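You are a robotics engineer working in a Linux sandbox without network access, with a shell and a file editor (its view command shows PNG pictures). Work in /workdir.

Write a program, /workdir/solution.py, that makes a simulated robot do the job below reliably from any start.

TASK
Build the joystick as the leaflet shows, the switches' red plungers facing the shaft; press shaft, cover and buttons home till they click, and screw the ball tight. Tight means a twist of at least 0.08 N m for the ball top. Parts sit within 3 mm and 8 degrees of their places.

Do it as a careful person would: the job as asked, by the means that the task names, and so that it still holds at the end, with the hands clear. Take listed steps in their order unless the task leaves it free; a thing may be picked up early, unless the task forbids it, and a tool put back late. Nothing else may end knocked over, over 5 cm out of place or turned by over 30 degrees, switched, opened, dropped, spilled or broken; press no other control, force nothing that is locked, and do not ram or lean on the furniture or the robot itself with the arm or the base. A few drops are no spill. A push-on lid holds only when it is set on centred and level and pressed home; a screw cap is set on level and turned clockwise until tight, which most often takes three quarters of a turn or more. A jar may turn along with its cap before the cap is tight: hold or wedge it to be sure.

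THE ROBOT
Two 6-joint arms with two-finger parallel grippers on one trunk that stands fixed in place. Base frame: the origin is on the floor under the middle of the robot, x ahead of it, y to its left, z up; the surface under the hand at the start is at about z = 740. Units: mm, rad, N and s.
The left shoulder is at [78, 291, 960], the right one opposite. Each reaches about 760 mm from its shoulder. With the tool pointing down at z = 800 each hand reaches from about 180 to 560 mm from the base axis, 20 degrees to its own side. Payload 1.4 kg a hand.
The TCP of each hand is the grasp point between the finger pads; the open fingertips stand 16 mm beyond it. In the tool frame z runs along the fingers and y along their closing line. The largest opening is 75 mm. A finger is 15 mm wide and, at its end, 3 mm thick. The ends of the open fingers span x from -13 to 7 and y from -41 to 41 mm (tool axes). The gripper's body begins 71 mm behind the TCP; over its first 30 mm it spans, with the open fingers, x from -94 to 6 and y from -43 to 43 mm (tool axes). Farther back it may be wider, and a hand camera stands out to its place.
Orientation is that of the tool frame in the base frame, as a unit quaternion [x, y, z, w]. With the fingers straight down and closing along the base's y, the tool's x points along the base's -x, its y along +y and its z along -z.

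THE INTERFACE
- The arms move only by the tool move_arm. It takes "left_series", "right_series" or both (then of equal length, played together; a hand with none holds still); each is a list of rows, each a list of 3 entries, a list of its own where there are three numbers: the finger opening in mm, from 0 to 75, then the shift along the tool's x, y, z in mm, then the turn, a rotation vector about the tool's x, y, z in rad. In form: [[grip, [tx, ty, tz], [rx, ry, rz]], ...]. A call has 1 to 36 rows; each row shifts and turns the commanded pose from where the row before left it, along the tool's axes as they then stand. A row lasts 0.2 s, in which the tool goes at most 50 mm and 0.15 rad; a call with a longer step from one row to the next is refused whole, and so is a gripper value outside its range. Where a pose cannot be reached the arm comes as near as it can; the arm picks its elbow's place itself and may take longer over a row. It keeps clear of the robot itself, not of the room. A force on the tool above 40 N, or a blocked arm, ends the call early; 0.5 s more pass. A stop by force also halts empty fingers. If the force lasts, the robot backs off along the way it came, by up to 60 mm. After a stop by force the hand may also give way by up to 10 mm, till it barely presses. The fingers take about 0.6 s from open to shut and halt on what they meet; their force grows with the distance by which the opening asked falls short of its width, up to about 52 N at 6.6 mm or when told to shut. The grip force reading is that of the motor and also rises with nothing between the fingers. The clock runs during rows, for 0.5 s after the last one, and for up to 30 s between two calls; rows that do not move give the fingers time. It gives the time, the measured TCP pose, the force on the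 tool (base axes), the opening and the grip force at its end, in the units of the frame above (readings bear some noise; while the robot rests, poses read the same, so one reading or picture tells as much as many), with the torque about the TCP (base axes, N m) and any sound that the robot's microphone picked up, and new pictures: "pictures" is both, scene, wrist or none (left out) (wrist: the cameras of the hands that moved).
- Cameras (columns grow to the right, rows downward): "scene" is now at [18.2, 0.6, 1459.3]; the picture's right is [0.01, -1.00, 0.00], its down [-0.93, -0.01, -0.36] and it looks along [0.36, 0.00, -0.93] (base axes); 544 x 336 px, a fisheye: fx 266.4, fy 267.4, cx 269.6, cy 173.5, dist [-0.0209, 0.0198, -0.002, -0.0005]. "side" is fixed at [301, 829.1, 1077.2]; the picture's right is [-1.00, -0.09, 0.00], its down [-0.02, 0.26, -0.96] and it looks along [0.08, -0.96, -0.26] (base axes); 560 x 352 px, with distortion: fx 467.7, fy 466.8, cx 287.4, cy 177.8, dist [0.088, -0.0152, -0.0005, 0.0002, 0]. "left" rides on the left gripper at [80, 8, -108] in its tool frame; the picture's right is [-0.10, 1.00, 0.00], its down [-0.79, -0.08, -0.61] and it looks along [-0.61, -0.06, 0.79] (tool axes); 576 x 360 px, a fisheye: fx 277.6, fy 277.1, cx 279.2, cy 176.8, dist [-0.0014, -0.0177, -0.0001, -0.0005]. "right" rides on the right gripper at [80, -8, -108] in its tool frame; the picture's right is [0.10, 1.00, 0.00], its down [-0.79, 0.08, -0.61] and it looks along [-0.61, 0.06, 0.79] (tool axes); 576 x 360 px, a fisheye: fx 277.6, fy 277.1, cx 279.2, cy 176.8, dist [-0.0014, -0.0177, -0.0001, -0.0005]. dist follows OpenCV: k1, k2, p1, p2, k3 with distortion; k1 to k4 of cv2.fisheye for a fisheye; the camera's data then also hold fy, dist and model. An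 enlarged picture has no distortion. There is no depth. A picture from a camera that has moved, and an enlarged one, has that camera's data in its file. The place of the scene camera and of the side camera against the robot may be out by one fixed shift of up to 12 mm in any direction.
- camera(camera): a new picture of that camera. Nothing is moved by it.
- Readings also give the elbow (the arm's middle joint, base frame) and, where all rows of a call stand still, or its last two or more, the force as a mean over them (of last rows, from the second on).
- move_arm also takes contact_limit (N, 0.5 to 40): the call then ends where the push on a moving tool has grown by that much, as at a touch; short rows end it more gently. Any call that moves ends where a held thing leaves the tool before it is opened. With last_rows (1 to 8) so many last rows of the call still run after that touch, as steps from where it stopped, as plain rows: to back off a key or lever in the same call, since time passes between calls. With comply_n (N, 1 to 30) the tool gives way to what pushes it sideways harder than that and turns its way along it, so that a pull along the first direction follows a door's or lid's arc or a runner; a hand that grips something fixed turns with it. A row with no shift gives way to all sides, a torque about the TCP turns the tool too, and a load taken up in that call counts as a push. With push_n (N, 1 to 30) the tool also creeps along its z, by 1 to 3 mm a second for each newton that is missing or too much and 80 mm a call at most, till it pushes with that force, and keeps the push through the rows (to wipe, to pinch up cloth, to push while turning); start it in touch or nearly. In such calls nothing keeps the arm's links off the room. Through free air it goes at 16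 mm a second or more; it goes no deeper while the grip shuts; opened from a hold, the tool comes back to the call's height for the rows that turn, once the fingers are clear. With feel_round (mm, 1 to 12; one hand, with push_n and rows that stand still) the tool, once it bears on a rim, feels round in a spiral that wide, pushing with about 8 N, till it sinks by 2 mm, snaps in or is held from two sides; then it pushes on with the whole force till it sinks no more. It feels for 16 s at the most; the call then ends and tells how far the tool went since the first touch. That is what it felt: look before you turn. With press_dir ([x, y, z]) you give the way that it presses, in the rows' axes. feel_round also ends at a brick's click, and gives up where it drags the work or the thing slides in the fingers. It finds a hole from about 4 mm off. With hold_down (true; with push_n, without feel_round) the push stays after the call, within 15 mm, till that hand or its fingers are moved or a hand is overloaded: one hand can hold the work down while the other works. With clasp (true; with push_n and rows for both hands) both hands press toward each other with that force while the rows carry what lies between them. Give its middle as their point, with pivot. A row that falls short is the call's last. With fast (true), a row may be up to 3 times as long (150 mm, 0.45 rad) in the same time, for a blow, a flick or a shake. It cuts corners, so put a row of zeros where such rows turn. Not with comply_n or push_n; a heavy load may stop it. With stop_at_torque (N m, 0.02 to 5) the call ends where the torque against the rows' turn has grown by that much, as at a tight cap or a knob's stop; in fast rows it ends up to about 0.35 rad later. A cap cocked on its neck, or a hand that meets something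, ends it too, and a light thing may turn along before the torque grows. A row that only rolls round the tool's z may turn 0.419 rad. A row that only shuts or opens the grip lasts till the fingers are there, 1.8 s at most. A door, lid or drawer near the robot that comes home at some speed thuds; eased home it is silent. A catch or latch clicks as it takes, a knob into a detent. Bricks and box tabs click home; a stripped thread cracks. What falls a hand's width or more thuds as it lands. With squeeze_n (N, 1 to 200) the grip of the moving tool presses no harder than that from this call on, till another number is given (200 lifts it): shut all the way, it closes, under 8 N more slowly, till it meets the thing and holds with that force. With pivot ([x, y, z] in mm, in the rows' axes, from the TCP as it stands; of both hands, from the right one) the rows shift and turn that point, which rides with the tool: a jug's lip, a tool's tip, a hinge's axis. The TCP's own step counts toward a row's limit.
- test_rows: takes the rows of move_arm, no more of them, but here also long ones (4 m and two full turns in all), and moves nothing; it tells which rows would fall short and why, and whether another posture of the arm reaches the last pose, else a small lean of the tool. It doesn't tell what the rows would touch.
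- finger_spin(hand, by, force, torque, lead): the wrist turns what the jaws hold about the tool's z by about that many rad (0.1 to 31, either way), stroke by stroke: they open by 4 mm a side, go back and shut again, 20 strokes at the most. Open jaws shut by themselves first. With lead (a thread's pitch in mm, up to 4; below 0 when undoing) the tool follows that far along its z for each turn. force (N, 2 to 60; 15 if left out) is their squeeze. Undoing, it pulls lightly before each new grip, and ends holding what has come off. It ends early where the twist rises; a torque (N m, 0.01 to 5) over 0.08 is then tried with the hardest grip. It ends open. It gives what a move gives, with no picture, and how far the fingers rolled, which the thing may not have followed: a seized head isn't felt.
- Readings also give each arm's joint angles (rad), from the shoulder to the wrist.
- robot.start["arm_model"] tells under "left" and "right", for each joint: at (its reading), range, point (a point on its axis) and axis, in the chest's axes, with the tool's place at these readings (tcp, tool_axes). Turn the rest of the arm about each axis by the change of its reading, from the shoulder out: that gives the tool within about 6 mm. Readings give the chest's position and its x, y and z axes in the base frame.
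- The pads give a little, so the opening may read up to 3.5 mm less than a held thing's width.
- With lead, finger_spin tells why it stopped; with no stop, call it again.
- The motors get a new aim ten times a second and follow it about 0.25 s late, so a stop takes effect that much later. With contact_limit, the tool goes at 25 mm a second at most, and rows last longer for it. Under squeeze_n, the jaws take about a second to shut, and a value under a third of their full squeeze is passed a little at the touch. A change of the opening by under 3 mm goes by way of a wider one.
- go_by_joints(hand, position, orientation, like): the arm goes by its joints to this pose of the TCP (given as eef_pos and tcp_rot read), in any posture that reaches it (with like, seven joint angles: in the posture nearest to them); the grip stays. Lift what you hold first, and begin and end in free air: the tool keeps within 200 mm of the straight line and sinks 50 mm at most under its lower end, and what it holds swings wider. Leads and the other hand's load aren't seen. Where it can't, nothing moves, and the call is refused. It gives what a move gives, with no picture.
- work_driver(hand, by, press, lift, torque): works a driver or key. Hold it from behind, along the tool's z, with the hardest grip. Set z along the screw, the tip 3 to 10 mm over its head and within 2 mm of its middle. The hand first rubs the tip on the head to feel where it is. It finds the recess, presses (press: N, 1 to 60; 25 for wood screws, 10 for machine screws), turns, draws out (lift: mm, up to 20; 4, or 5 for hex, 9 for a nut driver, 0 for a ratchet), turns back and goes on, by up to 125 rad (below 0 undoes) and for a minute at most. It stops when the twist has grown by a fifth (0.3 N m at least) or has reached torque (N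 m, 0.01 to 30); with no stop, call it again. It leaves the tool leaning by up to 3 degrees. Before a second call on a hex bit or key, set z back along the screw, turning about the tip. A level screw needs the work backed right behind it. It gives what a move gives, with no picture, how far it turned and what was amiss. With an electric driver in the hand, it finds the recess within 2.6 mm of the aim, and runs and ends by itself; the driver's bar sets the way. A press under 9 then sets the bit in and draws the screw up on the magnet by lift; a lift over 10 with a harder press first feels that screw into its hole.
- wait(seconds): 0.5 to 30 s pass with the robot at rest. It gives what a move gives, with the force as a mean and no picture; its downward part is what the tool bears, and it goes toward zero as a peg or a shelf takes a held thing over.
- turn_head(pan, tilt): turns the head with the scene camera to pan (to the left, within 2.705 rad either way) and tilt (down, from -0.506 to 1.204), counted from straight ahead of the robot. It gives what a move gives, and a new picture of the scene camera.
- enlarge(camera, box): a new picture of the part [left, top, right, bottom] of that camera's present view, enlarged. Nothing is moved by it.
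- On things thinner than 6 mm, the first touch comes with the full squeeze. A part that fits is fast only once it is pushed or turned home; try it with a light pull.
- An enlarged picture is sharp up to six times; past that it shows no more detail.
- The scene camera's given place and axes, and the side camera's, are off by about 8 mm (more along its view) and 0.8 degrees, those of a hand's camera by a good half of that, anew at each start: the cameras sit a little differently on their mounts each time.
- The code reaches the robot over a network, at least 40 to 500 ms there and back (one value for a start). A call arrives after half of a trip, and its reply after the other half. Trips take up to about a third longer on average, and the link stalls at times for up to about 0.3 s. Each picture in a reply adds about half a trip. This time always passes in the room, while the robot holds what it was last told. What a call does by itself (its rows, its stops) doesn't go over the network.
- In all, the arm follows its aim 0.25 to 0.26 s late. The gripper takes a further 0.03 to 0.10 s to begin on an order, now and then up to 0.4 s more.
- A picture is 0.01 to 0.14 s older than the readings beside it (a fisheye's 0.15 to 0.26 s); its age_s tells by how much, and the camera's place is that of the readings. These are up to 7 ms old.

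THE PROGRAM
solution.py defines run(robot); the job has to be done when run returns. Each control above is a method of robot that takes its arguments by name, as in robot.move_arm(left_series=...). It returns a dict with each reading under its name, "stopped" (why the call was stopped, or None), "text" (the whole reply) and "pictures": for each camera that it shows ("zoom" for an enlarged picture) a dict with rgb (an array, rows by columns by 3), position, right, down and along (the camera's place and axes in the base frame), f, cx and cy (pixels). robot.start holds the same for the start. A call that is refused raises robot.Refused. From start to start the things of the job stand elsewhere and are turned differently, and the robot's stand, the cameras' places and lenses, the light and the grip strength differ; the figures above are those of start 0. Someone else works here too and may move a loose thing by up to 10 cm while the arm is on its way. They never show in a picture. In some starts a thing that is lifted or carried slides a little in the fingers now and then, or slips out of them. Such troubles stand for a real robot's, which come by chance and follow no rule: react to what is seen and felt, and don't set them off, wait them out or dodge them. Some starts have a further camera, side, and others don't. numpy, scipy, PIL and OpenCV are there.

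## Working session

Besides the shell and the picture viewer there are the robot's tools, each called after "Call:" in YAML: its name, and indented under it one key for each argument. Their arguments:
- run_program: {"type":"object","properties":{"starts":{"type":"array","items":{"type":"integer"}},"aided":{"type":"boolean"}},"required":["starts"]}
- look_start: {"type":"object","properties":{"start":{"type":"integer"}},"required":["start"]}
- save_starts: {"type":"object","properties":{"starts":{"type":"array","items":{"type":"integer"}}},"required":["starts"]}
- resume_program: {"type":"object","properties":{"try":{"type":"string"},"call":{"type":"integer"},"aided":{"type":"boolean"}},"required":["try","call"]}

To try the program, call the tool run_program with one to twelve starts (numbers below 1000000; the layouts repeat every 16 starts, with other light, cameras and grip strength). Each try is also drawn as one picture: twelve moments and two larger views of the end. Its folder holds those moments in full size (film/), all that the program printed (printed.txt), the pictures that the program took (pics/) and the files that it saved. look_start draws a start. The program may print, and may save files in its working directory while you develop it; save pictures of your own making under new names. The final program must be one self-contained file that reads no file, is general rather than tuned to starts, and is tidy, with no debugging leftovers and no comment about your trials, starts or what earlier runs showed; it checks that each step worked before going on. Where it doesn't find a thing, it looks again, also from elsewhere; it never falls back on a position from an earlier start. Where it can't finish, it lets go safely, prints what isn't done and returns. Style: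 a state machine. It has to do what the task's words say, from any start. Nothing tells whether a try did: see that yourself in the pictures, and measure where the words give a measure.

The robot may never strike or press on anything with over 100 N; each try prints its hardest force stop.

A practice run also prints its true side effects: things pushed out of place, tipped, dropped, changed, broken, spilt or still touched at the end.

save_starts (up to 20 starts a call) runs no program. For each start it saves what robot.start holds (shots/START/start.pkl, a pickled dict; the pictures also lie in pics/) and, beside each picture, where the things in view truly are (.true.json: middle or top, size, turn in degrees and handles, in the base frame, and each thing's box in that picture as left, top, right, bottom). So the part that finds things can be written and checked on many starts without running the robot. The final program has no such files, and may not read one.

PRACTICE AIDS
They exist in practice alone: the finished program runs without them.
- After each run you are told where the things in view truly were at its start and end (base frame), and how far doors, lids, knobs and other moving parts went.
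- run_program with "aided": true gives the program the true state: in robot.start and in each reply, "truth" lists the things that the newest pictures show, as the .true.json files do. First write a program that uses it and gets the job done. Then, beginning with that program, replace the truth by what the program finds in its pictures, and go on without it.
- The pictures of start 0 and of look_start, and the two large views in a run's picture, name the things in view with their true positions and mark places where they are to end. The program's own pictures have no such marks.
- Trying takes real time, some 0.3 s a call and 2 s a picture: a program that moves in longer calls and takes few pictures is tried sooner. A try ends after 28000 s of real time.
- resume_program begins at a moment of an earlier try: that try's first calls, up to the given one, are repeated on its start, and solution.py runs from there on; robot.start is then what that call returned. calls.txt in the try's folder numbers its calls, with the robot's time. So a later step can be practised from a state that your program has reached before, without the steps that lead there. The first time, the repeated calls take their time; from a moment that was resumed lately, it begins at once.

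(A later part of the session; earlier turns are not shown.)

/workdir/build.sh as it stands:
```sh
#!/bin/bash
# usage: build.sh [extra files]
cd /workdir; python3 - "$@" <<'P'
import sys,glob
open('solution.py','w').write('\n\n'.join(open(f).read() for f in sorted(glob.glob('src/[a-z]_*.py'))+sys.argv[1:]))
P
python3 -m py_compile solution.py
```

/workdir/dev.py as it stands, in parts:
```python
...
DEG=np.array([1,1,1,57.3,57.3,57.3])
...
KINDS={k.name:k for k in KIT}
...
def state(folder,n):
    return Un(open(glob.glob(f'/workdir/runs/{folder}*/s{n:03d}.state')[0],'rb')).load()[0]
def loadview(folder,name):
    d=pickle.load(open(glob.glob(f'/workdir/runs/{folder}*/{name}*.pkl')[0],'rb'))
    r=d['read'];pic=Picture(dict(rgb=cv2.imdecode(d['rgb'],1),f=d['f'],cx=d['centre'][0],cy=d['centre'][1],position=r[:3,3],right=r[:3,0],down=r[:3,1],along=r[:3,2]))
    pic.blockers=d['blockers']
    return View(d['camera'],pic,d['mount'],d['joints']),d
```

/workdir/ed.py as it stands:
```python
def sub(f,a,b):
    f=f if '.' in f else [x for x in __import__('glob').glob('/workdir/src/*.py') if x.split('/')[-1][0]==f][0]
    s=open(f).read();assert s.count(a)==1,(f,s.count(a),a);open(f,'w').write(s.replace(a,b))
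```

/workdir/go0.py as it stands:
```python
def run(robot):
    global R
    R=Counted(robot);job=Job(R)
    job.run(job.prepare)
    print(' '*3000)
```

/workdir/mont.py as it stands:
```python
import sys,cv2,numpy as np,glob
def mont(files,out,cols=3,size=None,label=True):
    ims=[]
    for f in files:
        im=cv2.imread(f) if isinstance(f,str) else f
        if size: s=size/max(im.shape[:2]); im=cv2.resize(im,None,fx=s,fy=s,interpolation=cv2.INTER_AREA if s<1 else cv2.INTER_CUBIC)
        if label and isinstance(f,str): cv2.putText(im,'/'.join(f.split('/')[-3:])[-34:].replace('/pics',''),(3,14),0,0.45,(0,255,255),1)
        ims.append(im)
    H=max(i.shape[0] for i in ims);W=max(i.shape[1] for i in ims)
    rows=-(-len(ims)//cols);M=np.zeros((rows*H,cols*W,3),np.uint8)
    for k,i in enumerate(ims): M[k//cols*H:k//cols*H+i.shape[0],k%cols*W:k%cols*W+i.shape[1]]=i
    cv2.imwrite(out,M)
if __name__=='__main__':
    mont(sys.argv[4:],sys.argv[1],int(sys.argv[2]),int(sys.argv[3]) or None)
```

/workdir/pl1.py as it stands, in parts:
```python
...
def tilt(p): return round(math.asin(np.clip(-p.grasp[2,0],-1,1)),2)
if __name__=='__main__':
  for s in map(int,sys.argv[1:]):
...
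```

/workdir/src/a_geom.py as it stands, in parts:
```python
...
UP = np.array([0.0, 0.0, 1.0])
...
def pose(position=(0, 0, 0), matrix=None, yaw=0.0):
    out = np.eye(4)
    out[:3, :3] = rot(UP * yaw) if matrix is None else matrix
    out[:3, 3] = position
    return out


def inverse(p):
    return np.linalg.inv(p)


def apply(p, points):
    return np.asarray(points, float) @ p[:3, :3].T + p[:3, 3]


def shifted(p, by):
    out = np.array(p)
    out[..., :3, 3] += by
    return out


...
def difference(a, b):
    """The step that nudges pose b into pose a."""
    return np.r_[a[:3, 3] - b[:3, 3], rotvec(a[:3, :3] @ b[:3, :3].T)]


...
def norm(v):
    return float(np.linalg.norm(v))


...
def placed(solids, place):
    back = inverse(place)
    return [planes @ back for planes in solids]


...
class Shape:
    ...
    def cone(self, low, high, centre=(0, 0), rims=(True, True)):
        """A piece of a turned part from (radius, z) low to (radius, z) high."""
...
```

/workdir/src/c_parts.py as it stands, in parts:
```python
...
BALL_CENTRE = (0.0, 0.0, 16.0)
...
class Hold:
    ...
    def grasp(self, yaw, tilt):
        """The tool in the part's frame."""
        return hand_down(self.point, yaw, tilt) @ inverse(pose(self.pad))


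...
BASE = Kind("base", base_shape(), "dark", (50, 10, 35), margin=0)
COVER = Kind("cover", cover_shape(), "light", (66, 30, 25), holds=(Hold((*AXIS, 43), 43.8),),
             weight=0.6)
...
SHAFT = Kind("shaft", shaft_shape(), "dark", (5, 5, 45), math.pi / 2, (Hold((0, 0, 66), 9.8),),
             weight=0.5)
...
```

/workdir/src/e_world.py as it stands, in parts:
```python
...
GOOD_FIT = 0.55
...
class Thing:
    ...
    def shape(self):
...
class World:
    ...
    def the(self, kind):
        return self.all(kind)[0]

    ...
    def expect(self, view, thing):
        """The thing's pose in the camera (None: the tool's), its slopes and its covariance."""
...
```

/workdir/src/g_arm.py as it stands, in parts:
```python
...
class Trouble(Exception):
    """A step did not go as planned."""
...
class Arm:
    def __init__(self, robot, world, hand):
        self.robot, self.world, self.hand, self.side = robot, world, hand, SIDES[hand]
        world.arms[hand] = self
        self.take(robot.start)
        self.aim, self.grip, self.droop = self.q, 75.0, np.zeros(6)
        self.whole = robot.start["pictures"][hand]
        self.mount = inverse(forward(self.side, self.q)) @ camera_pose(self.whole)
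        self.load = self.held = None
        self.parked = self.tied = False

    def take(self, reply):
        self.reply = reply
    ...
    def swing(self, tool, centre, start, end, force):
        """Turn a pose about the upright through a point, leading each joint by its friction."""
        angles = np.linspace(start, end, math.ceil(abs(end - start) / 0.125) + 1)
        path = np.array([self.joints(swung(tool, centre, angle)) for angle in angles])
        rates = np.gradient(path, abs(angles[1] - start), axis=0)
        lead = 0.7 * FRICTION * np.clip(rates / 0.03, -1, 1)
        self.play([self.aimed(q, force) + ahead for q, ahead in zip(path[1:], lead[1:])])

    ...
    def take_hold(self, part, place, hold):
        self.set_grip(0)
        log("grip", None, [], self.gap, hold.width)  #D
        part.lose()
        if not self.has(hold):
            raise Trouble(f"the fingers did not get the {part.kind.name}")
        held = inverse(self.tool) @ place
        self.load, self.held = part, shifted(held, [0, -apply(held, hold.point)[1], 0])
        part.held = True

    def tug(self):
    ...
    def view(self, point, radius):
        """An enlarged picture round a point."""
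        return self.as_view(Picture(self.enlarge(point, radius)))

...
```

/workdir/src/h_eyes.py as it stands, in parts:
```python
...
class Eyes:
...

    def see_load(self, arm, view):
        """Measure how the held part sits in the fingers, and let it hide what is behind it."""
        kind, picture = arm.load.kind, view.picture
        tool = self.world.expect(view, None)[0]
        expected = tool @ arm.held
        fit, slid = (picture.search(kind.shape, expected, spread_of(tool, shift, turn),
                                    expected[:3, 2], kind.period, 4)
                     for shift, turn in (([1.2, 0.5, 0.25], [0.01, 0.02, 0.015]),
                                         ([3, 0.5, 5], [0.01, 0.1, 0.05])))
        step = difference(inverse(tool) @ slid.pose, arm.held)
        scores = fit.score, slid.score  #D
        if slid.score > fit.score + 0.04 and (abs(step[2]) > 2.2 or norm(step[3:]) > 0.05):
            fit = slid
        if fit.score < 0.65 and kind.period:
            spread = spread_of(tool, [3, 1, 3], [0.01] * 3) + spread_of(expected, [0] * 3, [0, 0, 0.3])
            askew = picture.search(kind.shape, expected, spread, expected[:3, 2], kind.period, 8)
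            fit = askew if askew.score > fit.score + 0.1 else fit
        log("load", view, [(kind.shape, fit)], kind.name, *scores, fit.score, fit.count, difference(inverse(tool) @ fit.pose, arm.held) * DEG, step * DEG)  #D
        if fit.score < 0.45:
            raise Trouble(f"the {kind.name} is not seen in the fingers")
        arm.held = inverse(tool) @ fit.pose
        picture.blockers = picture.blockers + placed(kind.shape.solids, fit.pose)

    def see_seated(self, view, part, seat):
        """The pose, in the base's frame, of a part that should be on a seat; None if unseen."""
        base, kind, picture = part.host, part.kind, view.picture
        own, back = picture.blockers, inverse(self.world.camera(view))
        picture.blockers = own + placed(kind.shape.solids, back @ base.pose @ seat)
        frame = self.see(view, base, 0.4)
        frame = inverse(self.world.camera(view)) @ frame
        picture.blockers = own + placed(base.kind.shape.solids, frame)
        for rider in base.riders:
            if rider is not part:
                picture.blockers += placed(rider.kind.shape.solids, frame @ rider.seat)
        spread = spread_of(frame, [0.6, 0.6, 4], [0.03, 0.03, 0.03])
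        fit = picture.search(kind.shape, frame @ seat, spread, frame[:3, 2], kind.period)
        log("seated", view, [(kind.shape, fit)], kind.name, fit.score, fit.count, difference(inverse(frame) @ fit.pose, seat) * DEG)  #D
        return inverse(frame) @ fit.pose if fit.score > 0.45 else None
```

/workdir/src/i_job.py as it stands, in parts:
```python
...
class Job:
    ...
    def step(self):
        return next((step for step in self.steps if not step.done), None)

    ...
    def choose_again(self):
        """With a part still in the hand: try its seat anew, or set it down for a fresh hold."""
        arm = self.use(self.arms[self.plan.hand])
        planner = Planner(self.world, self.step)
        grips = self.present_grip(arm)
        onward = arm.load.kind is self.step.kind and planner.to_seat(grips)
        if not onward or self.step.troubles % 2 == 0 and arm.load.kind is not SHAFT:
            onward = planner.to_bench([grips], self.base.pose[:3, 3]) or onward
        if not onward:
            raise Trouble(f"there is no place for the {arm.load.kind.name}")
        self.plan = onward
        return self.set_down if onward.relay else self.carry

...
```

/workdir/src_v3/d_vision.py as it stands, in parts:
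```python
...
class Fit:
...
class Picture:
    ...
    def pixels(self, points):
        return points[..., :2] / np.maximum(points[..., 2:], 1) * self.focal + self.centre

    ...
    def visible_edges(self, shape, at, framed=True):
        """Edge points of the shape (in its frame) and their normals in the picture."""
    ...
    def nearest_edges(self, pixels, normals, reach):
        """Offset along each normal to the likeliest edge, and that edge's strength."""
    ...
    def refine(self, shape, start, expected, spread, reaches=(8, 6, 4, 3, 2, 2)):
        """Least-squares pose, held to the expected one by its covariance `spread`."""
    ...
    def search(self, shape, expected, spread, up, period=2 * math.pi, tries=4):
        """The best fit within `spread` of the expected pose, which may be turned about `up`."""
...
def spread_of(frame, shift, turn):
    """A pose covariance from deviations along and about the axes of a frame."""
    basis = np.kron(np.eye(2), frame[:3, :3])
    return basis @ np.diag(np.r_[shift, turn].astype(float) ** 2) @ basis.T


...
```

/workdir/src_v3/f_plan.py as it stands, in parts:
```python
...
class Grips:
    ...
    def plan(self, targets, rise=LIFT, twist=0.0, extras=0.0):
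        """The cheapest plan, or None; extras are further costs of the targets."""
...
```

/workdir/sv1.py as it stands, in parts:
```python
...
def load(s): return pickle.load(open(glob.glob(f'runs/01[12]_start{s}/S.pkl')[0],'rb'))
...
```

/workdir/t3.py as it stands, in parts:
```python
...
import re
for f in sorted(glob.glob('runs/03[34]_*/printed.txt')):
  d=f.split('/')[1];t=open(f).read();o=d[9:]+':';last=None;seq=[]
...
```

View /tmp/m.png

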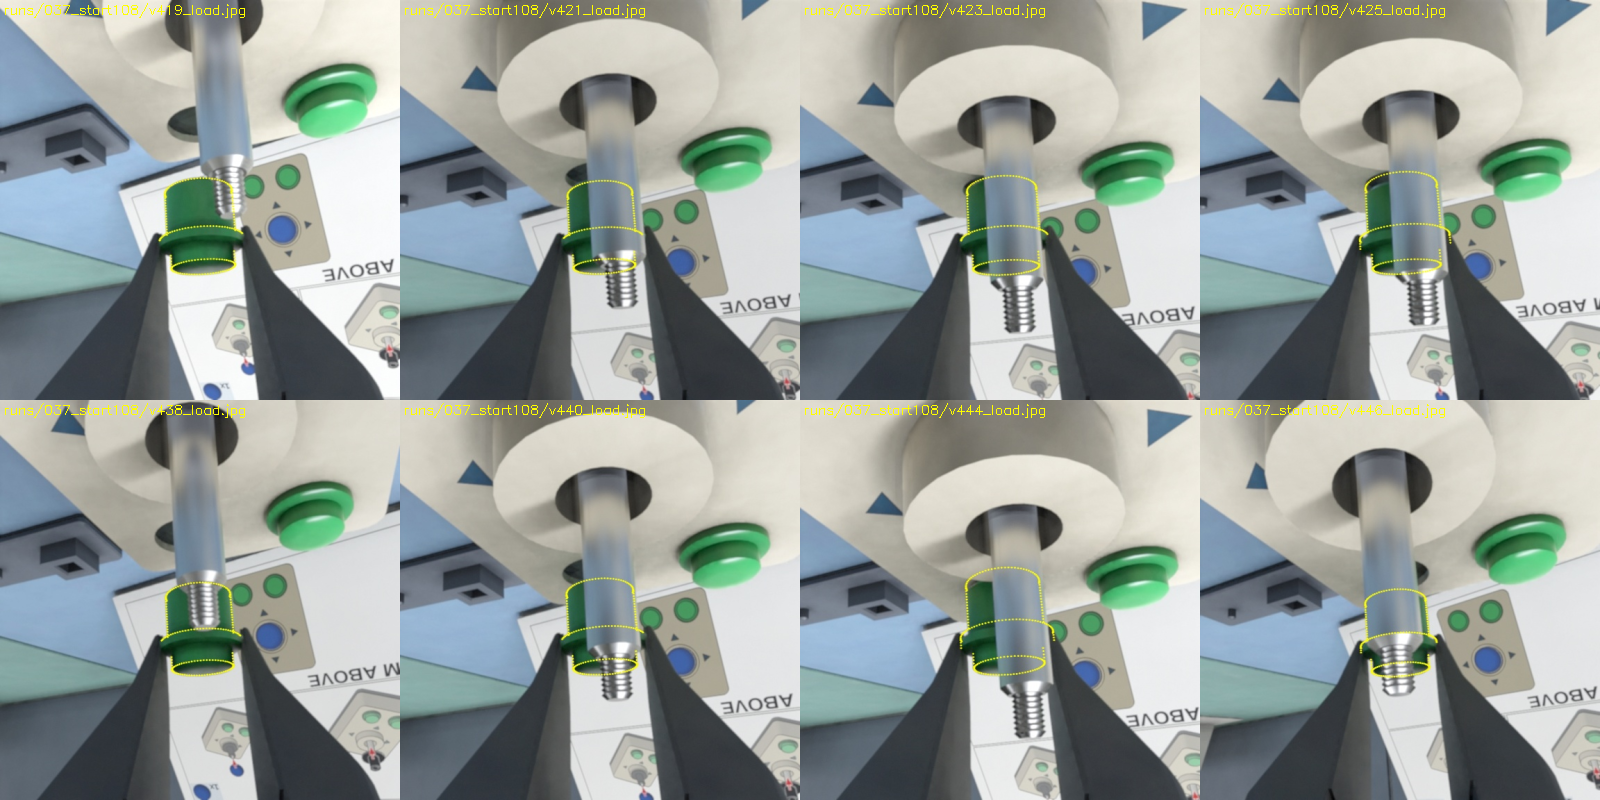

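```bash
cd /workdir && cat > /tmp/e4.py <<'E'
from ed import sub
s=open('src/h_eyes.py').read()
a=s.index('    def see_load(');b=s.index('    def see_seated(')
s=s[:a]+'''    def see_load(self, arm, view):
        """Measure how the held part sits in the fingers, and let it hide what is behind it."""
        kind, picture, base = arm.load.kind, view.picture, self.world.the(BASE)
        own, tool = picture.blockers, self.world.expect(view, None)[0]
        if base.pose is not None and kind is not COVER:
            picture.blockers = own + placed(base.shape.solids, self.world.expect(view, base)[0])
        expected = tool @ arm.held
        fit = self.fit_load(picture, kind, tool, expected, arm.measured)
        log("load", view, [(kind.shape, fit)], kind.name, fit.score, fit.count, difference(inverse(tool) @ fit.pose, arm.held) * DEG)  #D
        if fit.count < 60 or arm.measured and 0.35 < fit.score < GOOD_FIT:
            fit = Fit(expected)
        elif fit.score < 0.45:
            raise Trouble(f"the {kind.name} is not seen in the fingers")
        arm.held, arm.measured = inverse(tool) @ fit.pose, arm.measured or fit.score > 0.75
        picture.blockers = own + placed(kind.shape.solids, fit.pose)

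    @staticmethod
    def fit_load(picture, kind, tool, expected, measured):
        """The part sits as expected unless it clearly fits better slid, or askew in the jaws."""
        def within(shift, turn, more=0.0):
            lever = np.eye(6)
            lever[:3, 3:] = np.cross(np.eye(3), apply(tool, [0, 0, 10]) - expected[:3, 3])
            spread = lever @ spread_of(tool, shift, turn) @ lever.T + more
            return picture.search(kind.shape, expected, spread, expected[:3, 2], kind.period, 6)

        if measured:
            fit = within([0.4, 0.3, 0.15], [0.004] * 3)
            slid = within([3, 0.5, 4], [0.01, 0.07, 0.04])
            log("slid", None, [], fit.score, slid.score, difference(inverse(tool) @ slid.pose, inverse(tool) @ expected) * DEG)  #D
            return slid if slid.score > max(fit.score + 0.12, 0.72) else fit
        fit = within([1.2, 0.5, 0.25], [0.01, 0.015, 0.015])
        slid = within([3, 0.5, 4], [0.01, 0.025, 0.04])
        log("slid", None, [], fit.score, slid.score, difference(inverse(tool) @ slid.pose, inverse(tool) @ expected) * DEG)  #D
        deeper = abs(difference(slid.pose, expected)[:3] @ tool[:3, 2])
        if slid.score > fit.score + (0.04 if deeper > 2.2 else 0.1):
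            fit = slid
        if fit.score < 0.65 and kind.period:
            askew = within([3, 1, 3], [0.01] * 3, spread_of(expected, [0] * 3, [0, 0, 0.3]))
            fit = askew if askew.score > fit.score + 0.1 else fit
        return fit

'''+s[b:]
open('src/h_eyes.py','w').write(s)
sub('g','''        self.parked = self.tied = False
''','''        self.parked = self.tied = False
        self.measured = False  # a clear picture has shown how the load sits
''')
sub('g','''        part.held = True
''','''        part.held, self.measured = True, False
''')
sub('i','''        if not onward or self.step.troubles % 2 == 0 and arm.load.kind is not SHAFT:
''','''        if arm.load.kind is SHAFT:
            onward = onward or self.plan
        elif not onward or self.step.troubles % 2 == 0:
''')
E
python3 /tmp/e4.py; cat > ld1.py <<'E'
from dev import *
import re
OUT=[]
def log(tag,view,items,*a):
    if tag in('slid','load'): OUT.append((tag,a,items))
def replay(folder,kinds=None,show=True):
    d=glob.glob(f'/workdir/runs/{folder}*')[0];S=sorted(int(os.path.basename(f)[1:4]) for f in glob.glob(d+'/s*.state'))
    held=None;first=True;ims=[]
    for l in open(d+'/printed.txt'):
        w=l.split()
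        if len(w)>2 and w[1]=='grip': first=True
        if len(w)>2 and w[1]=='load' and (not kinds or w[2] in kinds):
            n=int(w[0]);job=state(folder,max(s for s in S if s<n));view,dd=loadview(folder,f'v{n:03d}_load');arm=job.arms[view.camera]
            if arm.load is None: continue
            if first: held,meas=arm.held,False
            arm.held,arm.measured=held,meas;OUT.clear()
            try: job.eyes.see_load(arm,view);tr=''
            except Trouble as e: tr='TROUBLE'
            tool=job.world.expect(view,None)[0];old=inverse(tool)@dd['poses'][0]
            a,b=OUT[0][1],OUT[1][1];step=difference(arm.held,held)*DEG;dv=difference(arm.held,old)*DEG
            if show or np.abs(dv[:3]).max()>1.0 or tr: print(folder[-3:],n,w[2][:3],'F' if first else ' ','M' if meas else ' ',f'{a[0]:.2f} {a[1]:.2f} {b[1]:.2f} {b[2]}',step.round(1),'vs old',dv.round(1),tr)
            held,meas,first=arm.held,arm.measured,False
if __name__=='__main__':
    np.set_printoptions(precision=1)
    if sys.argv[1]=='all':
        for f in sys.argv[2:]: replay(f,None,False)
    else: replay(sys.argv[1],sys.argv[2:])
E
export OMP_NUM_THREADS=1 OPENBLAS_NUM_THREADS=1; (timeout 500 python3 ld1.py 037_start124 shaft | head -14) & (timeout 500 python3 ld1.py 037_start108 shaft button > /tmp/o2); wait; cat /tmp/o2
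```

```text
Traceback (most recent call last):
  File "/workdir/ld1.py", line 27, in <module>
    else: replay(sys.argv[1],sys.argv[2:])
          ~~~~~~^^^^^^^^^^^^^^^^^^^^^^^^^^
  File "/workdir/ld1.py", line 20, in replay
    a,b=OUT[0][1],OUT[1][1];step=difference(arm.held,held)*DEG;dv=difference(arm.held,old)*DEG
        ~~~^^^
IndexError: list index out of range
Traceback (most recent call last):
  File "/workdir/ld1.py", line 27, in <module>
    else: replay(sys.argv[1],sys.argv[2:])
          ~~~~~~^^^^^^^^^^^^^^^^^^^^^^^^^^
  File "/workdir/ld1.py", line 20, in replay
    a,b=OUT[0][1],OUT[1][1];step=difference(arm.held,held)*DEG;dv=difference(arm.held,old)*DEG
        ~~~^^^
IndexError: list index out of range
```

```bash
cd /workdir && sed -i 's/^def replay/import dev;dev.log=log\ndef replay/' ld1.py; export OMP_NUM_THREADS=1 OPENBLAS_NUM_THREADS=1; (timeout 500 python3 ld1.py 037_start124 shaft | head -14) & (timeout 500 python3 ld1.py 037_start108 shaft button > /tmp/o2); wait; cat /tmp/o2
```

```text
124 158 sha F   0.79 0.82 0.79 139 [-1.7 -0.2  0.4  1.  -0.3  0.4] vs old [-0.2 -0.1  2.9 -1.9 -2.2 -1.1] 
124 160 sha   M 0.86 0.88 0.86 138 [-0.6 -0.2  0.  -0.5 -0.  -0.4] vs old [-0.6 -0.1  2.9 -0.7 -2.5 -0.4] 
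124 162 sha   M 0.76 0.80 0.76 135 [-0.2 -0.1  0.   0.5 -0.   0.3] vs old [  2.3  -0.3   6.2  -2.6 -14.6  -2. ] 
124 164 sha   M 0.80 0.82 0.80 110 [ 0.1  0.3 -0.  -0.6  0.  -0.2] vs old [  2.3  -0.2   6.2  -3.1 -14.6  -2.1] 
124 168 sha   M 0.84 0.84 0.84 112 [ 0.4 -0.1 -0.1  0.   0.1 -0.1] vs old [  1.9  -0.5  11.6  -3.4 -19.7  -2.3] 
124 170 sha   M 0.67 0.83 0.83 104 [ 1.7 -0.2 -2.4 -2.6  1.8 -1.8] vs old [  3.4  -0.5   9.3  -7.4 -17.6  -3.8] 
124 174 sha   M 0.76 0.84 0.76 109 [ 0.2 -0.  -0.2  0.   0.1 -0.1] vs old [  3.9  -0.5   9.1  -8.4 -17.7  -4.1] 
124 178 sha   M 0.72 0.83 0.72 108 [ 0.1 -0.3 -0.1  0.1  0.1 -0.1] vs old [  3.   -0.9  14.4  -8.1 -21.7  -4.1] 
124 182 sha   M 0.69 0.71 0.69 99 [-0.1 -0.1 -0.1 -0.5  0.  -0.4] vs old [  3.1  -1.   14.3 -20.6 -21.6  -8. ] 
124 184 sha   M 0.73 0.69 0.73 95 [-0.1 -0.2 -0.1 -0.4  0.  -0.4] vs old [  1.7  -1.2  14.2 -20.7 -21.5  -8.2] 
124 186 sha   M 0.75 0.76 0.75 101 [-0.  -0.1 -0.1 -0.5  0.  -0.3] vs old [  0.8  -1.5  17.2 -21.2 -19.2  -8.9] 
124 190 sha   M 0.76 0.83 0.76 112 [ 0.2  0.  -0.1  0.6  0.1  0.2] vs old [ -0.4  -1.4  17.1 -20.8 -20.1  -8.5] 
124 192 sha   M 0.82 0.84 0.82 118 [ 0.3  0.1 -0.1 -0.5  0.1 -0.4] vs old [ -0.8  -1.2  17.  -21.5 -20.8  -8.4] 
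124 196 sha   M 0.78 0.82 0.78 112 [-0.1 -0.1 -0.1 -0.5  0.1 -0.4] vs old [ -1.6  -1.4  16.9 -22.2 -20.3  -8.8] 
108 221 sha F   0.74 0.84 0.74 150 [-1.7 -0.1  0.7  0.1 -0.6  0.2] vs old [-0.4 -0.   1.5 -0.  -4.5 -0.1] 
108 223 sha     0.71 0.74 0.71 152 [-0.8 -0.1  0.5 -1.4 -0.4 -0.9] vs old [-0.7 -0.   2.  -0.5 -5.7 -0.4] 
108 333 but F   0.82 0.83 0.82 163 [ 0.  -0.1 -0.  -0.2 -0.5 -0. ] vs old [ 0.1 -0.  -0.   0.   0.1  0. ] 
108 364 but F   0.72 0.88 0.88 181 [-2.2 -0.5  1.8  0.1 -0.1 -0.6] vs old [-1.4 -0.   1.7 -0.1 -0.9 -0.3] 
108 366 but   M 0.87 0.92 0.87 181 [ 0.  -0.  -0.1  0.   0.  -0. ] vs old [-1.1 -0.   1.4 -0.2 -0.8 -0.2] 
108 368 but   M 0.91 0.88 0.91 181 [ 0.  0. -0.  0.  0. -0.] vs old [-1.  -0.   1.2 -0.1 -0.8 -0.3] 
108 391 but F   0.78 0.82 0.78 164 [-0.3 -0.4  0.1  0.7 -0.6  0. ] vs old [ 0.  -0.   0.   0.   0.1 -0. ] 
108 419 but F   0.77 0.77 0.77 163 [ 0.1 -0.1 -0.  -0.1 -0.3  0.1] vs old [-0.  0.  0. -0.  0. -0.] 
108 421 but   M 0.70 0.87 0.87 84 [-2.  -0.5  3.   0.1 -0.9 -1.1] vs old [-0.3 -0.2  0.6  0.1 -0.9 -1.4] 
108 423 but   M 0.72 0.78 0.72 82 [ 0.  0.  0.  0.  0. -0.] vs old [-3.  -1.   4.2  0.1 -1.6 -1.7] 
108 425 but   M 0.76 0.78 0.76 94 [ 0.  -0.1  0.   0.   0.  -0. ] vs old [-10.1  -2.2  13.2   0.5  -2.4  -0.5] 
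108 438 but   M 0.76 0.82 0.76 174 [-0.  -0.  -0.1 -0.1  0.   0. ] vs old [-1.  -0.3  1.5  0.1 -0.5 -1. ] 
108 440 but   M 0.83 0.82 0.83 103 [ 0.   0.2  0.   0.  -0.  -0. ] vs old [-1.  -0.2  1.4 -0.  -0.6 -0.6] 
108 444 but   M 0.87 0.90 0.87 78 [ 0.  0.  0.  0.  0. -0.] vs old [-9.  -1.9 12.   2.4  0.1  3.1] 
108 446 but   M 0.71 0.81 0.71 84 [ 0.   0.3 -0.  -0.2  0.   0.1] vs old [-4.4  0.   5.9  2.  -0.8  2.7] 
108 448 but   M 0.47 0.68 0.47 57 [ 0.  0. -0.  0.  0. -0.] vs old [-2.5  0.   3.3  2.1 -1.7  1.8] 
108 462 but   M 0.48 0.70 0.48 187 [ 0.  0.  0. -0.  0.  0.] vs old [-3.4 -0.   5.7  2.2 -0.4  2.3] 
108 479 but F   0.63 0.83 0.83 186 [-0.7 -0.9  1.8  0.1 -0.5 -1.2] vs old [-1.3 -0.4  1.8 -0.  -0.4 -0.7] 
108 481 but   M 0.77 0.77 0.77 128 [ 0.1  0.5  0.  -0.1  0.   0. ] vs old [-1.1 -0.2  1.6 -0.  -0.6 -0.7] 
108 483 but   M 0.73 0.77 0.73 88 [ 0.1 -0.3 -0.   0.1  0.  -0.1] vs old [-1.2 -0.2  1.7 -0.1 -0.5 -0.3] 
```

```bash
cd /workdir && cat > ld2.py <<'E'
from dev import *
import re
D=[]
for d in sorted(glob.glob('/workdir/runs/03[347]_start*')):
    folder=os.path.basename(d);S=sorted(int(os.path.basename(f)[1:4]) for f in glob.glob(d+'/s*.state'));first=False
    for l in open(d+'/printed.txt'):
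        w=l.split()
        if len(w)>2 and w[1]=='grip': first=True
        if len(w)>2 and w[1]=='load' and first:
            first=False;n=int(w[0])
            try: job=state(folder,max(s for s in S if s<n))
            except Exception as e: print(e);continue
            view,dd=loadview(folder,f'v{n:03d}_load');arm=job.arms[view.camera]
            if arm.load is None: continue
            tool=job.world.expect(view,None)[0];ex=tool@arm.held;k=arm.load.kind
            fit=view.picture.search(k.shape,ex,spread_of(tool,[3,1,5],[.01,.02,.03]),ex[:3,2],k.period,4)
            D.append(dict(folder=folder,n=n,kind=k.name,tilt=math.asin(-job.plan.grasp[2,0]),tool=tool,held=arm.held,fit=fit.pose,score=fit.score,hand=view.camera))
pickle.dump(D,open('/tmp/ld2.pkl','wb'))
E
cat > ld3.py <<'E'
from dev import *
D=pickle.load(open('/tmp/ld2.pkl','rb'))
for k in KINDS:
  for lo,hi in((-1,.1),(.1,.45),(.45,2)):
    X=[d for d in D if d['kind']==k and lo<d['tilt']<hi and d['score']>.7]
    if not X: continue
    r=[]
    for d in X:
        e=difference(d['fit'],d['tool']@d['held']);u=d['fit'][:3,3]/norm(d['fit'][:3,3]);c=np.cross(d['tool'][:3,1],u);r.append([e[:3]@u,e[:3]@c,e[:3]@d['tool'][:3,1]])
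    r=np.array(r);print(k,lo,len(X),'los,across,y median',np.median(r,0),'mad',1.5*np.median(abs(r-np.median(r,0)),0),'score %.2f'%np.mean([d['score'] for d in X]))
E
export OMP_NUM_THREADS=1 OPENBLAS_NUM_THREADS=1; time python3 ld2.py; python3 ld3.py
```

```text
list index out of range
cover -1 22 los,across,y median [ 0.21 -0.31 -0.13] mad [0.54 0.47 0.2 ] score 0.94
cover 0.1 8 los,across,y median [0.48 0.14 0.01] mad [0.4  0.66 0.24] score 0.92
cover 0.45 2 los,across,y median [ 0.28  0.79 -0.15] mad [0.49 0.05 0.11] score 0.92
ball -1 5 los,across,y median [-1.17 -0.44 -0.  ] mad [0.98 0.52 0.12] score 0.89
ball 0.1 6 los,across,y median [-1.14 -0.98 -0.08] mad [0.98 1.39 0.2 ] score 0.83
ball 0.45 6 los,across,y median [-0.5   0.06 -0.09] mad [0.93 0.28 0.08] score 0.89
button -1 29 los,across,y median [ 0.73 -0.17 -0.18] mad [0.8  0.52 0.32] score 0.90
button 0.1 3 los,across,y median [ 0.49 -1.09  0.17] mad [0.62 0.17 0.06] score 0.91
button 0.45 6 los,across,y median [ 1.96 -0.57 -0.18] mad [1.05 1.03 0.41] score 0.84
switch -1 47 los,across,y median [ 0.08 -0.13  0.12] mad [0.68 0.55 0.18] score 0.89
switch 0.1 47 los,across,y median [ 0.03 -0.4  -0.02] mad [0.7  0.66 0.27] score 0.87
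switch 0.45 7 los,across,y median [-0.91 -0.3   0.08] mad [0.45 0.26 0.24] score 0.85
ring -1 15 los,across,y median [ 0.07  0.62 -0.01] mad [0.47 0.44 0.22] score 0.88
ring 0.1 1 los,across,y median [0.48 0.24 0.08] mad [0. 0. 0.] score 0.89
ring 0.45 3 los,across,y median [ 0.43 -0.38 -0.  ] mad [0.33 0.52 0.05] score 0.94
sleeve -1 13 los,across,y median [ 0.06 -0.04  0.06] mad [0.58 0.67 0.41] score 0.87
sleeve 0.1 3 los,across,y median [-0.33 -0.11  0.09] mad [0.65 1.23 0.44] score 0.93
sleeve 0.45 1 los,across,y median [-0.15 -2.39  0.  ] mad [0. 0. 0.] score 0.87
shaft -1 13 los,across,y median [-0.14 -0.65 -0.09] mad [0.48 0.96 0.14] score 0.86
shaft 0.1 4 los,across,y median [-0.16 -0.48 -0.07] mad [0.37 0.55 0.28] score 0.85
shaft 0.45 3 los,across,y median [-1.44 -1.82 -0.1 ] mad [1.58 0.35 0.09] score 0.80
real	1m10.228s
user	1m7.198s
sys	0m2.678s
```

```bash
cd /workdir && cat > ld4.py <<'E'
from dev import *
D=[d for d in pickle.load(open('/tmp/ld2.pkl','rb')) if d['kind']=='button' and d['score']>.7]
for d in D: d['pic']=loadview(d['folder'],f"v{d['n']:03d}_load")[0].picture
def mk(p):
    s=Shape(1.0);s.cone((p[0],p[1]),(p[0],p[3]));s.cone((p[2],p[3]),(p[2],p[4]),rims=(True,False));s.cone((p[5],22),(p[5],p[6]),rims=(False,True));return s
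p=np.array([11.85,0,14.5,17.5,21,10.9,27.2])
def res(p,d,T):
    P,N=d['pic'].visible_edges(mk(p),T);px=d['pic'].pixels(apply(T,P));o,st=d['pic'].nearest_edges(px,N,3);return P,N,o,st
# signed outward offsets by edge group, pose fitted with the line of sight held
for lo,hi in((-1,.1),(.45,2)):
  G={}
  for d in D:
    if not lo<d['tilt']<hi: continue
    ex=d['tool']@d['held'];u=ex[:3,3]/norm(ex[:3,3]);e=difference(d['fit'],ex)
    if abs(e[:3]@u-1)>2.5: continue
    T0=shifted(d['fit'],-u*(e[:3]@u));fr=pose(matrix=swing(UP,u));T=d['pic'].refine(mk(p),T0,T0,spread_of(fr,[2,2,.02],[.005]*3),(3,2,2)).pose
    P,N,o,st=res(p,d,T);pic=d['pic'];sc=pic.focal/T[2,3]
    for q,n,oo,s in zip(P,N,o,st):
        if s<2*pic.faint: continue
        r=math.hypot(*q[:2]);px=pic.pixels(apply(T,q));dr=(pic.pixels(apply(T,q+[q[0]/r*.1,q[1]/r*.1,0]))-px)@n/.1;dz=(pic.pixels(apply(T,q+[0,0,.1]))-px)@n/.1
        rim=any(abs(q[2]-z)<.01 for z in(0,17.5,27.2));G.setdefault((round(r,1),round(q[2],1) if rim else 'side'),[]).append([dr,dz,oo])
  print(lo)
  for k,v in G.items():
    v=np.array(v);A=v[:,:2];x=np.linalg.solve(A.T@A+np.eye(2)*20,A.T@v[:,2]);print(k,len(v),'dr,dz',x,'rms px %.2f'%np.std(v[:,2]-A@x))
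E
export OMP_NUM_THREADS=1 OPENBLAS_NUM_THREADS=1; time python3 ld4.py
```

```text
-1
(11.9, np.float64(0.0)) 74 dr,dz [0.07 0.39] rms px 0.74
(11.8, np.float64(0.0)) 1018 dr,dz [0.05 0.28] rms px 0.66
(14.5, np.float64(17.5)) 955 dr,dz [-0.1  -0.33] rms px 0.72
(10.9, np.float64(27.2)) 1941 dr,dz [-0.03 -0.09] rms px 0.83
(11.8, 'side') 249 dr,dz [ 0.03 -0.  ] rms px 1.18
(10.9, 'side') 289 dr,dz [-0.06  0.  ] rms px 0.70
(14.5, 'side') 36 dr,dz [ 0.04 -0.  ] rms px 0.87
(11.9, 'side') 10 dr,dz [0.01 0.  ] rms px 1.24
0.45
(11.8, np.float64(0.0)) 215 dr,dz [-0.07  0.14] rms px 1.08
(11.9, np.float64(0.0)) 22 dr,dz [0.06 0.18] rms px 1.31
(14.5, np.float64(17.5)) 225 dr,dz [0.16 0.02] rms px 0.67
(10.9, np.float64(27.2)) 393 dr,dz [-0.16 -0.13] rms px 1.03
(11.8, 'side') 157 dr,dz [-0.02  0.  ] rms px 0.93
(10.9, 'side') 60 dr,dz [-0.18  0.  ] rms px 0.72
(11.9, 'side') 16 dr,dz [ 0. -0.] rms px 0.33
(14.5, 'side') 4 dr,dz [-0.16  0.  ] rms px 1.01
real	0m2.178s
user	0m2.014s
sys	0m0.164s
```

```bash
cd /workdir && cat > /tmp/e5.py <<'E'
from ed import sub
sub('c','''    shape.cone((11.85, 0), (11.85, 17.5))
    shape.cone((14.5, 17.5), (14.5, 21), rims=(True, False))
    shape.cone((10.9, 22), (10.9, 27.2), rims=(False, True))
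''','''    shape.cone((11.85, 0.3), (11.85, 17.35))
    shape.cone((14.5, 17.35), (14.5, 21), rims=(True, False))
    shape.cone((10.8, 22), (10.8, 27.1), rims=(False, True))
''')
sub('c','(np.array(BALL_CENTRE), 17.0)','(np.array(BALL_CENTRE), 17.08)')
E
python3 /tmp/e5.py; export OMP_NUM_THREADS=1 OPENBLAS_NUM_THREADS=1; (timeout 560 python3 ld1.py all 037_start97 037_start98 037_start99 037_start100 034_start86 034_start91 > /tmp/o1) & (timeout 560 python3 ld1.py all 037_start101 037_start112 034_start93 034_start87 034_start90 033_start83 > /tmp/o2); wait; cat /tmp/o1 /tmp/o2
```

```text
t98 345 but F   0.76 0.88 0.88 184 [ 1.6  0.5 -1.2 -0.  -1.   0.1] vs old [ 0.7 -0.1 -1.1  0.   0.3  0. ] 
100 400 but F   0.69 0.94 0.94 181 [-1.6 -0.  -2.2  0.  -0.4 -0.2] vs old [ 1.1 -0.1 -1.9 -0.   0.2 -0.2] 
100 402 but   M 0.88 0.91 0.88 183 [ 0.1 -0.1 -0.1  0.   0.1 -0. ] vs old [ 1.  -0.1 -1.6 -0.   0.2 -0.2] 
100 404 but   M 0.90 0.90 0.90 184 [ 0.1  0.1 -0.1  0.   0.1  0. ] vs old [ 0.8 -0.1 -1.4 -0.   0.2 -0.1] 
t86 264 but F   0.71 0.91 0.91 159 [ 1.  -0.4 -2.1 -0.2 -0.4  0.1] vs old [ 0.9  0.2 -1.8 -0.1 -0.2  0.2] 
t86 266 but   M 0.87 0.88 0.87 158 [ 0.   0.1 -0.   0.1 -0.   0. ] vs old [ 0.8  0.2 -1.4 -0.2 -0.1  0.1] 
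t91 194 sha   M 0.71 0.73 0.71 149 [-0.4  0.1  0.  -0.3 -0.1 -0.5] vs old [-0.7  0.2  3.2 -0.4 -0.4 -0.4] 
t91 196 sha   M 0.75 0.78 0.75 146 [-0.  -0.1  0.  -0.3 -0.  -0.5] vs old [-0.9  0.2  3.2 -0.5 -0.5 -0.7] 
t91 198 sha   M 0.72 0.79 0.72 150 [ 0.2  0.2 -0.   0.3  0.   0.6] vs old [-1.   0.1  3.2 -0.6 -0.9 -0.9] 
t87 167 sha F   0.86 0.89 0.86 138 [-0.8 -0.   0.1 -0.1 -0.2 -0.5] vs old [-0.9  0.2  2.7 -0.1 -1.7  0.1] 
t87 169 sha   M 0.83 0.88 0.83 122 [-0.3  0.   0.   0.2 -0.1  0.6] vs old [-1.1  0.2  2.7 -0.4 -1.7 -0.8] 
t87 171 sha   M 0.83 0.75 0.83 123 [-0.1 -0.   0.   0.2 -0.1  0.6] vs old [-1.4  0.2  2.8 -0.2 -2.1 -0. ] 
t87 173 sha   M 0.80 0.85 0.80 127 [ 0.   0.1  0.  -0.3 -0.1 -0.6] vs old [-1.2  0.3  2.8  0.  -1.7  0.4] 
t90 257 but F   0.65 0.90 0.90 165 [-0.9 -0.2  1.8  0.6  0.8 -0.1] vs old [ 0.7  0.  -1.2  0.  -0.   0.1] 
t90 259 but   M 0.81 0.86 0.81 170 [-0.1  0.2  0.1 -0.2 -0.   0. ] vs old [ 0.7 -0.2 -1.1  0.5  0.1  0.1] 
```

```bash
cd /workdir && for s in 034_start91 034_start87; do awk '/plan shaft/{f=1} /plan ring/{f=0} f' runs/$s/printed.txt | grep "peck\|press\|heard\|hover" | cut -c1-100; done; grep -h "seated\|  *seen " runs/037_start*/printed.txt | sed 's/\[/ /g; s/\]/ /g' | awk '{ if ($2=="seated" && ($4<0.62 || $6*$6+$7*$7>4 || $8>2.5 || $8<-2.5)) print }' | cut -c1-120; for d in runs/037_start*; do echo -n "$(basename $d) "; grep -c " peck " $d/printed.txt; done; grep -h " hover " runs/037_start{97,98,99,100,101,112}/printed.txt | sed 's/\[/ /g; s/\]/ /g' | awk '{d=sqrt($3*$3+$4*$4); s+=d*d; n++; if (d<1.4) g++} END {print n, sqrt(s/n), g/n}'; grep -h " hover " runs/034_start*/printed.txt | sed 's/\[/ /g; s/\]/ /g' | awk '{d=sqrt($3*$3+$4*$4); if(d<10){s+=d*d; n++; if (d<1.4) g++}} END {print n, sqrt(s/n), g/n}'
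```

```text
194 hover [-2.8  0.2 13.8 -0.3  0.4 -0. ] [ 0.5 -0.9  0.8  1.2 -0.5 -0.2]
196 hover [-2.6 -2.3 13.9 -0.1  0.5  0.4] [-0.1 -0.4 -2.2 -0.2 -0.5 -0.3]
198 hover [-1.  -0.5 14.6 -0.3  0.6 -0.9] [ 0.2 -2.8  0.2 -2.3 -1.2 -0.1]
   ! 200 move_arm heard: snap
200 peck [-2.7 -1.8  2.9 -0.4  0.5  0. ] [2.8 1.2 0.8]
169 hover [-1.3 -1.8 11.2 -0.3  0.5 -1.7] [-0.2 -0.9 -2.6 -1.6 -1.   0.8]
171 hover [-1.2 -2.  11.8 -0.6  0.5  0.1] [-0.1 -3.4 -4.5 -0.6  0.   1.3]
173 hover [-1.3 -1.  13.1  0.   0.2  1.1] [ 0.1 -7.  -2.  -3.2 -0.   1.2]
175 peck [-1.4 -2.3  4.9 -0.6  0.1  0.2] [3.3 2.  0.8]
   ! 176 move_arm heard: snap
481 seated ball 0.88 107  -0.7 -0.2  6.3  0.5 -1.7  0.  
429 seated ball 0.99 107   0.7  0.3  7.4 -0.6  1.5  0.  
550 seated ball 0.94 107  -0.  -0.1  4.5  0.3 -0.1  0.  
449 seated ball 0.95 107   0.3  0.7  7.6 -1.6  0.8 -0.  
547 seated ball 0.93 107  -0.4  0.7  7.1 -1.6 -1.   0.  
418 seated ball 0.87 107   0.1  0.   4.8 -0.   0.3 -0.  
464 seated ball 0.82 107  -0.  -0.1  5.5  0.3 -0.1 -0.  
037_start100 15
037_start101 14
037_start108 16
037_start112 14
037_start124 18
037_start97 14
037_start98 14
037_start99 14
143 1.57957 0.559441
193 1.85792 0.512953
```

```bash
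cd /workdir && grep -n -B12 -A14 "held thing left" runs/027_start37/printed.txt | cut -c1-330 | head -50; sed -n 244,252p runs/027_start37/calls.txt
```

```text
267-== release call 234 clock 606 real 755
268-== accept call 237 clock 612 real 761
269-   T ('k base', 354, -82, 756, -90, 0) ('switch', 347, -79, 769, 89, 0) ('switch', 393, -85, 769, -90, 0) ('switch', 373, -59, 769, 0, 0) ('switch', 367, -105, 769, -180, 0) ('r ring', 370, -82, 770, 40, 0) (' shaft', 370, -82, 797, -91, 0) (' cover', 354, -82, 777, -90, 0) ('button', 310, -104, 783, -69, 0)
270-== choose call 237 clock 612 real 761
271-237 plan button 2 button left (0, 0, 28) -0.0 1.54 [311.1  66.  740.1] False 0.0
272-== fetch call 237 clock 612 real 763
273-241 see button 0.82 174 [-1.8 -1.6 -1.2 -0.1  0.2 -0.1]
274-243 see button 0.83 172 [ 0.5  0.3 -0.5 -0.1  0.1 -0. ]
275-244 down [-1.3  0.3  0.4  0.2  0.3  0. ] [-1.2  2.5 -0.1 -2.4 -0.8 -1.1]
276-245 down [-1.1  0.8 -1.1  0.2  0.2 -0.2] [-0.8  1.3 -1.1 -2.6 -0.5  0.5]
277-246 grip 23.9 21.8
278-== carry call 247 clock 638 real 781
279:   ! 248 move_arm stopped in row 1 (left hand): the held thing left the tool; the commanded pose is now the measured one
280:Trouble in carry: stopped in row 1 (left hand): the held thing left the tool; the commanded pose is now the measured one
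281-== recover call 248 clock 640 real 782
282-   T ('k base', 354, -82, 756, -90, 0) ('switch', 347, -79, 769, 89, 0) ('switch', 393, -85, 769, -90, 0) ('switch', 373, -59, 769, 0, 0) ('switch', 367, -105, 769, -180, 0) ('r ring', 370, -82, 770, 40, 0) ('sleeve', 321, -314, 756, 18, 0) (' shaft', 370, -82, 797, -91, 0) (' cover', 354, -82, 777, -90, 0) ('button', 295, 5
283-== survey call 251 clock 648 real 786
284-260 survey ['button']
285-== look_around call 260 clock 654 real 800
286-264 survey ['button']
287-270 survey ['button']
288-276 survey ['button']
289-282 survey ['button']
290-== sight call 282 clock 694 real 839
291-== choose call 282 clock 694 real 839
292-Trouble in choose: no button is found
293-== recover call 282 clock 694 real 839
294-   T ('k base', 354, -82, 756, -90, 0) ('switch', 347, -79, 769, 89, 0) ('switch', 393, -85, 769, -90, 0) ('switch', 373, -59, 769, 0, 0) ('switch', 367, -105, 769, -180, 0) ('r ring', 370, -82, 770, 40, 0) ('sleeve', 321, -314, 756, 18, 0) (' shaft', 370, -82, 797, -91, 0) (' cover', 354, -82, 777, -90, 0) ('button', 295, 5
244 631.6 s move_arm
245 634.8 s move_arm
246 636.7 s move_arm
247 638.4 s move_arm
248 639.8 s move_arm
249 640.9 s move_arm
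250 642.7 s move_arm
251 647.7 s move_arm
252 651.1 s move_arm
```

```bash
cd /workdir && ./build.sh hooks.py go0.py; df -h /workdir | tail -1; du -sh runs
```

```text
/dev/vda        252G  8.8G   73G  11% /
7.3G	runs
```

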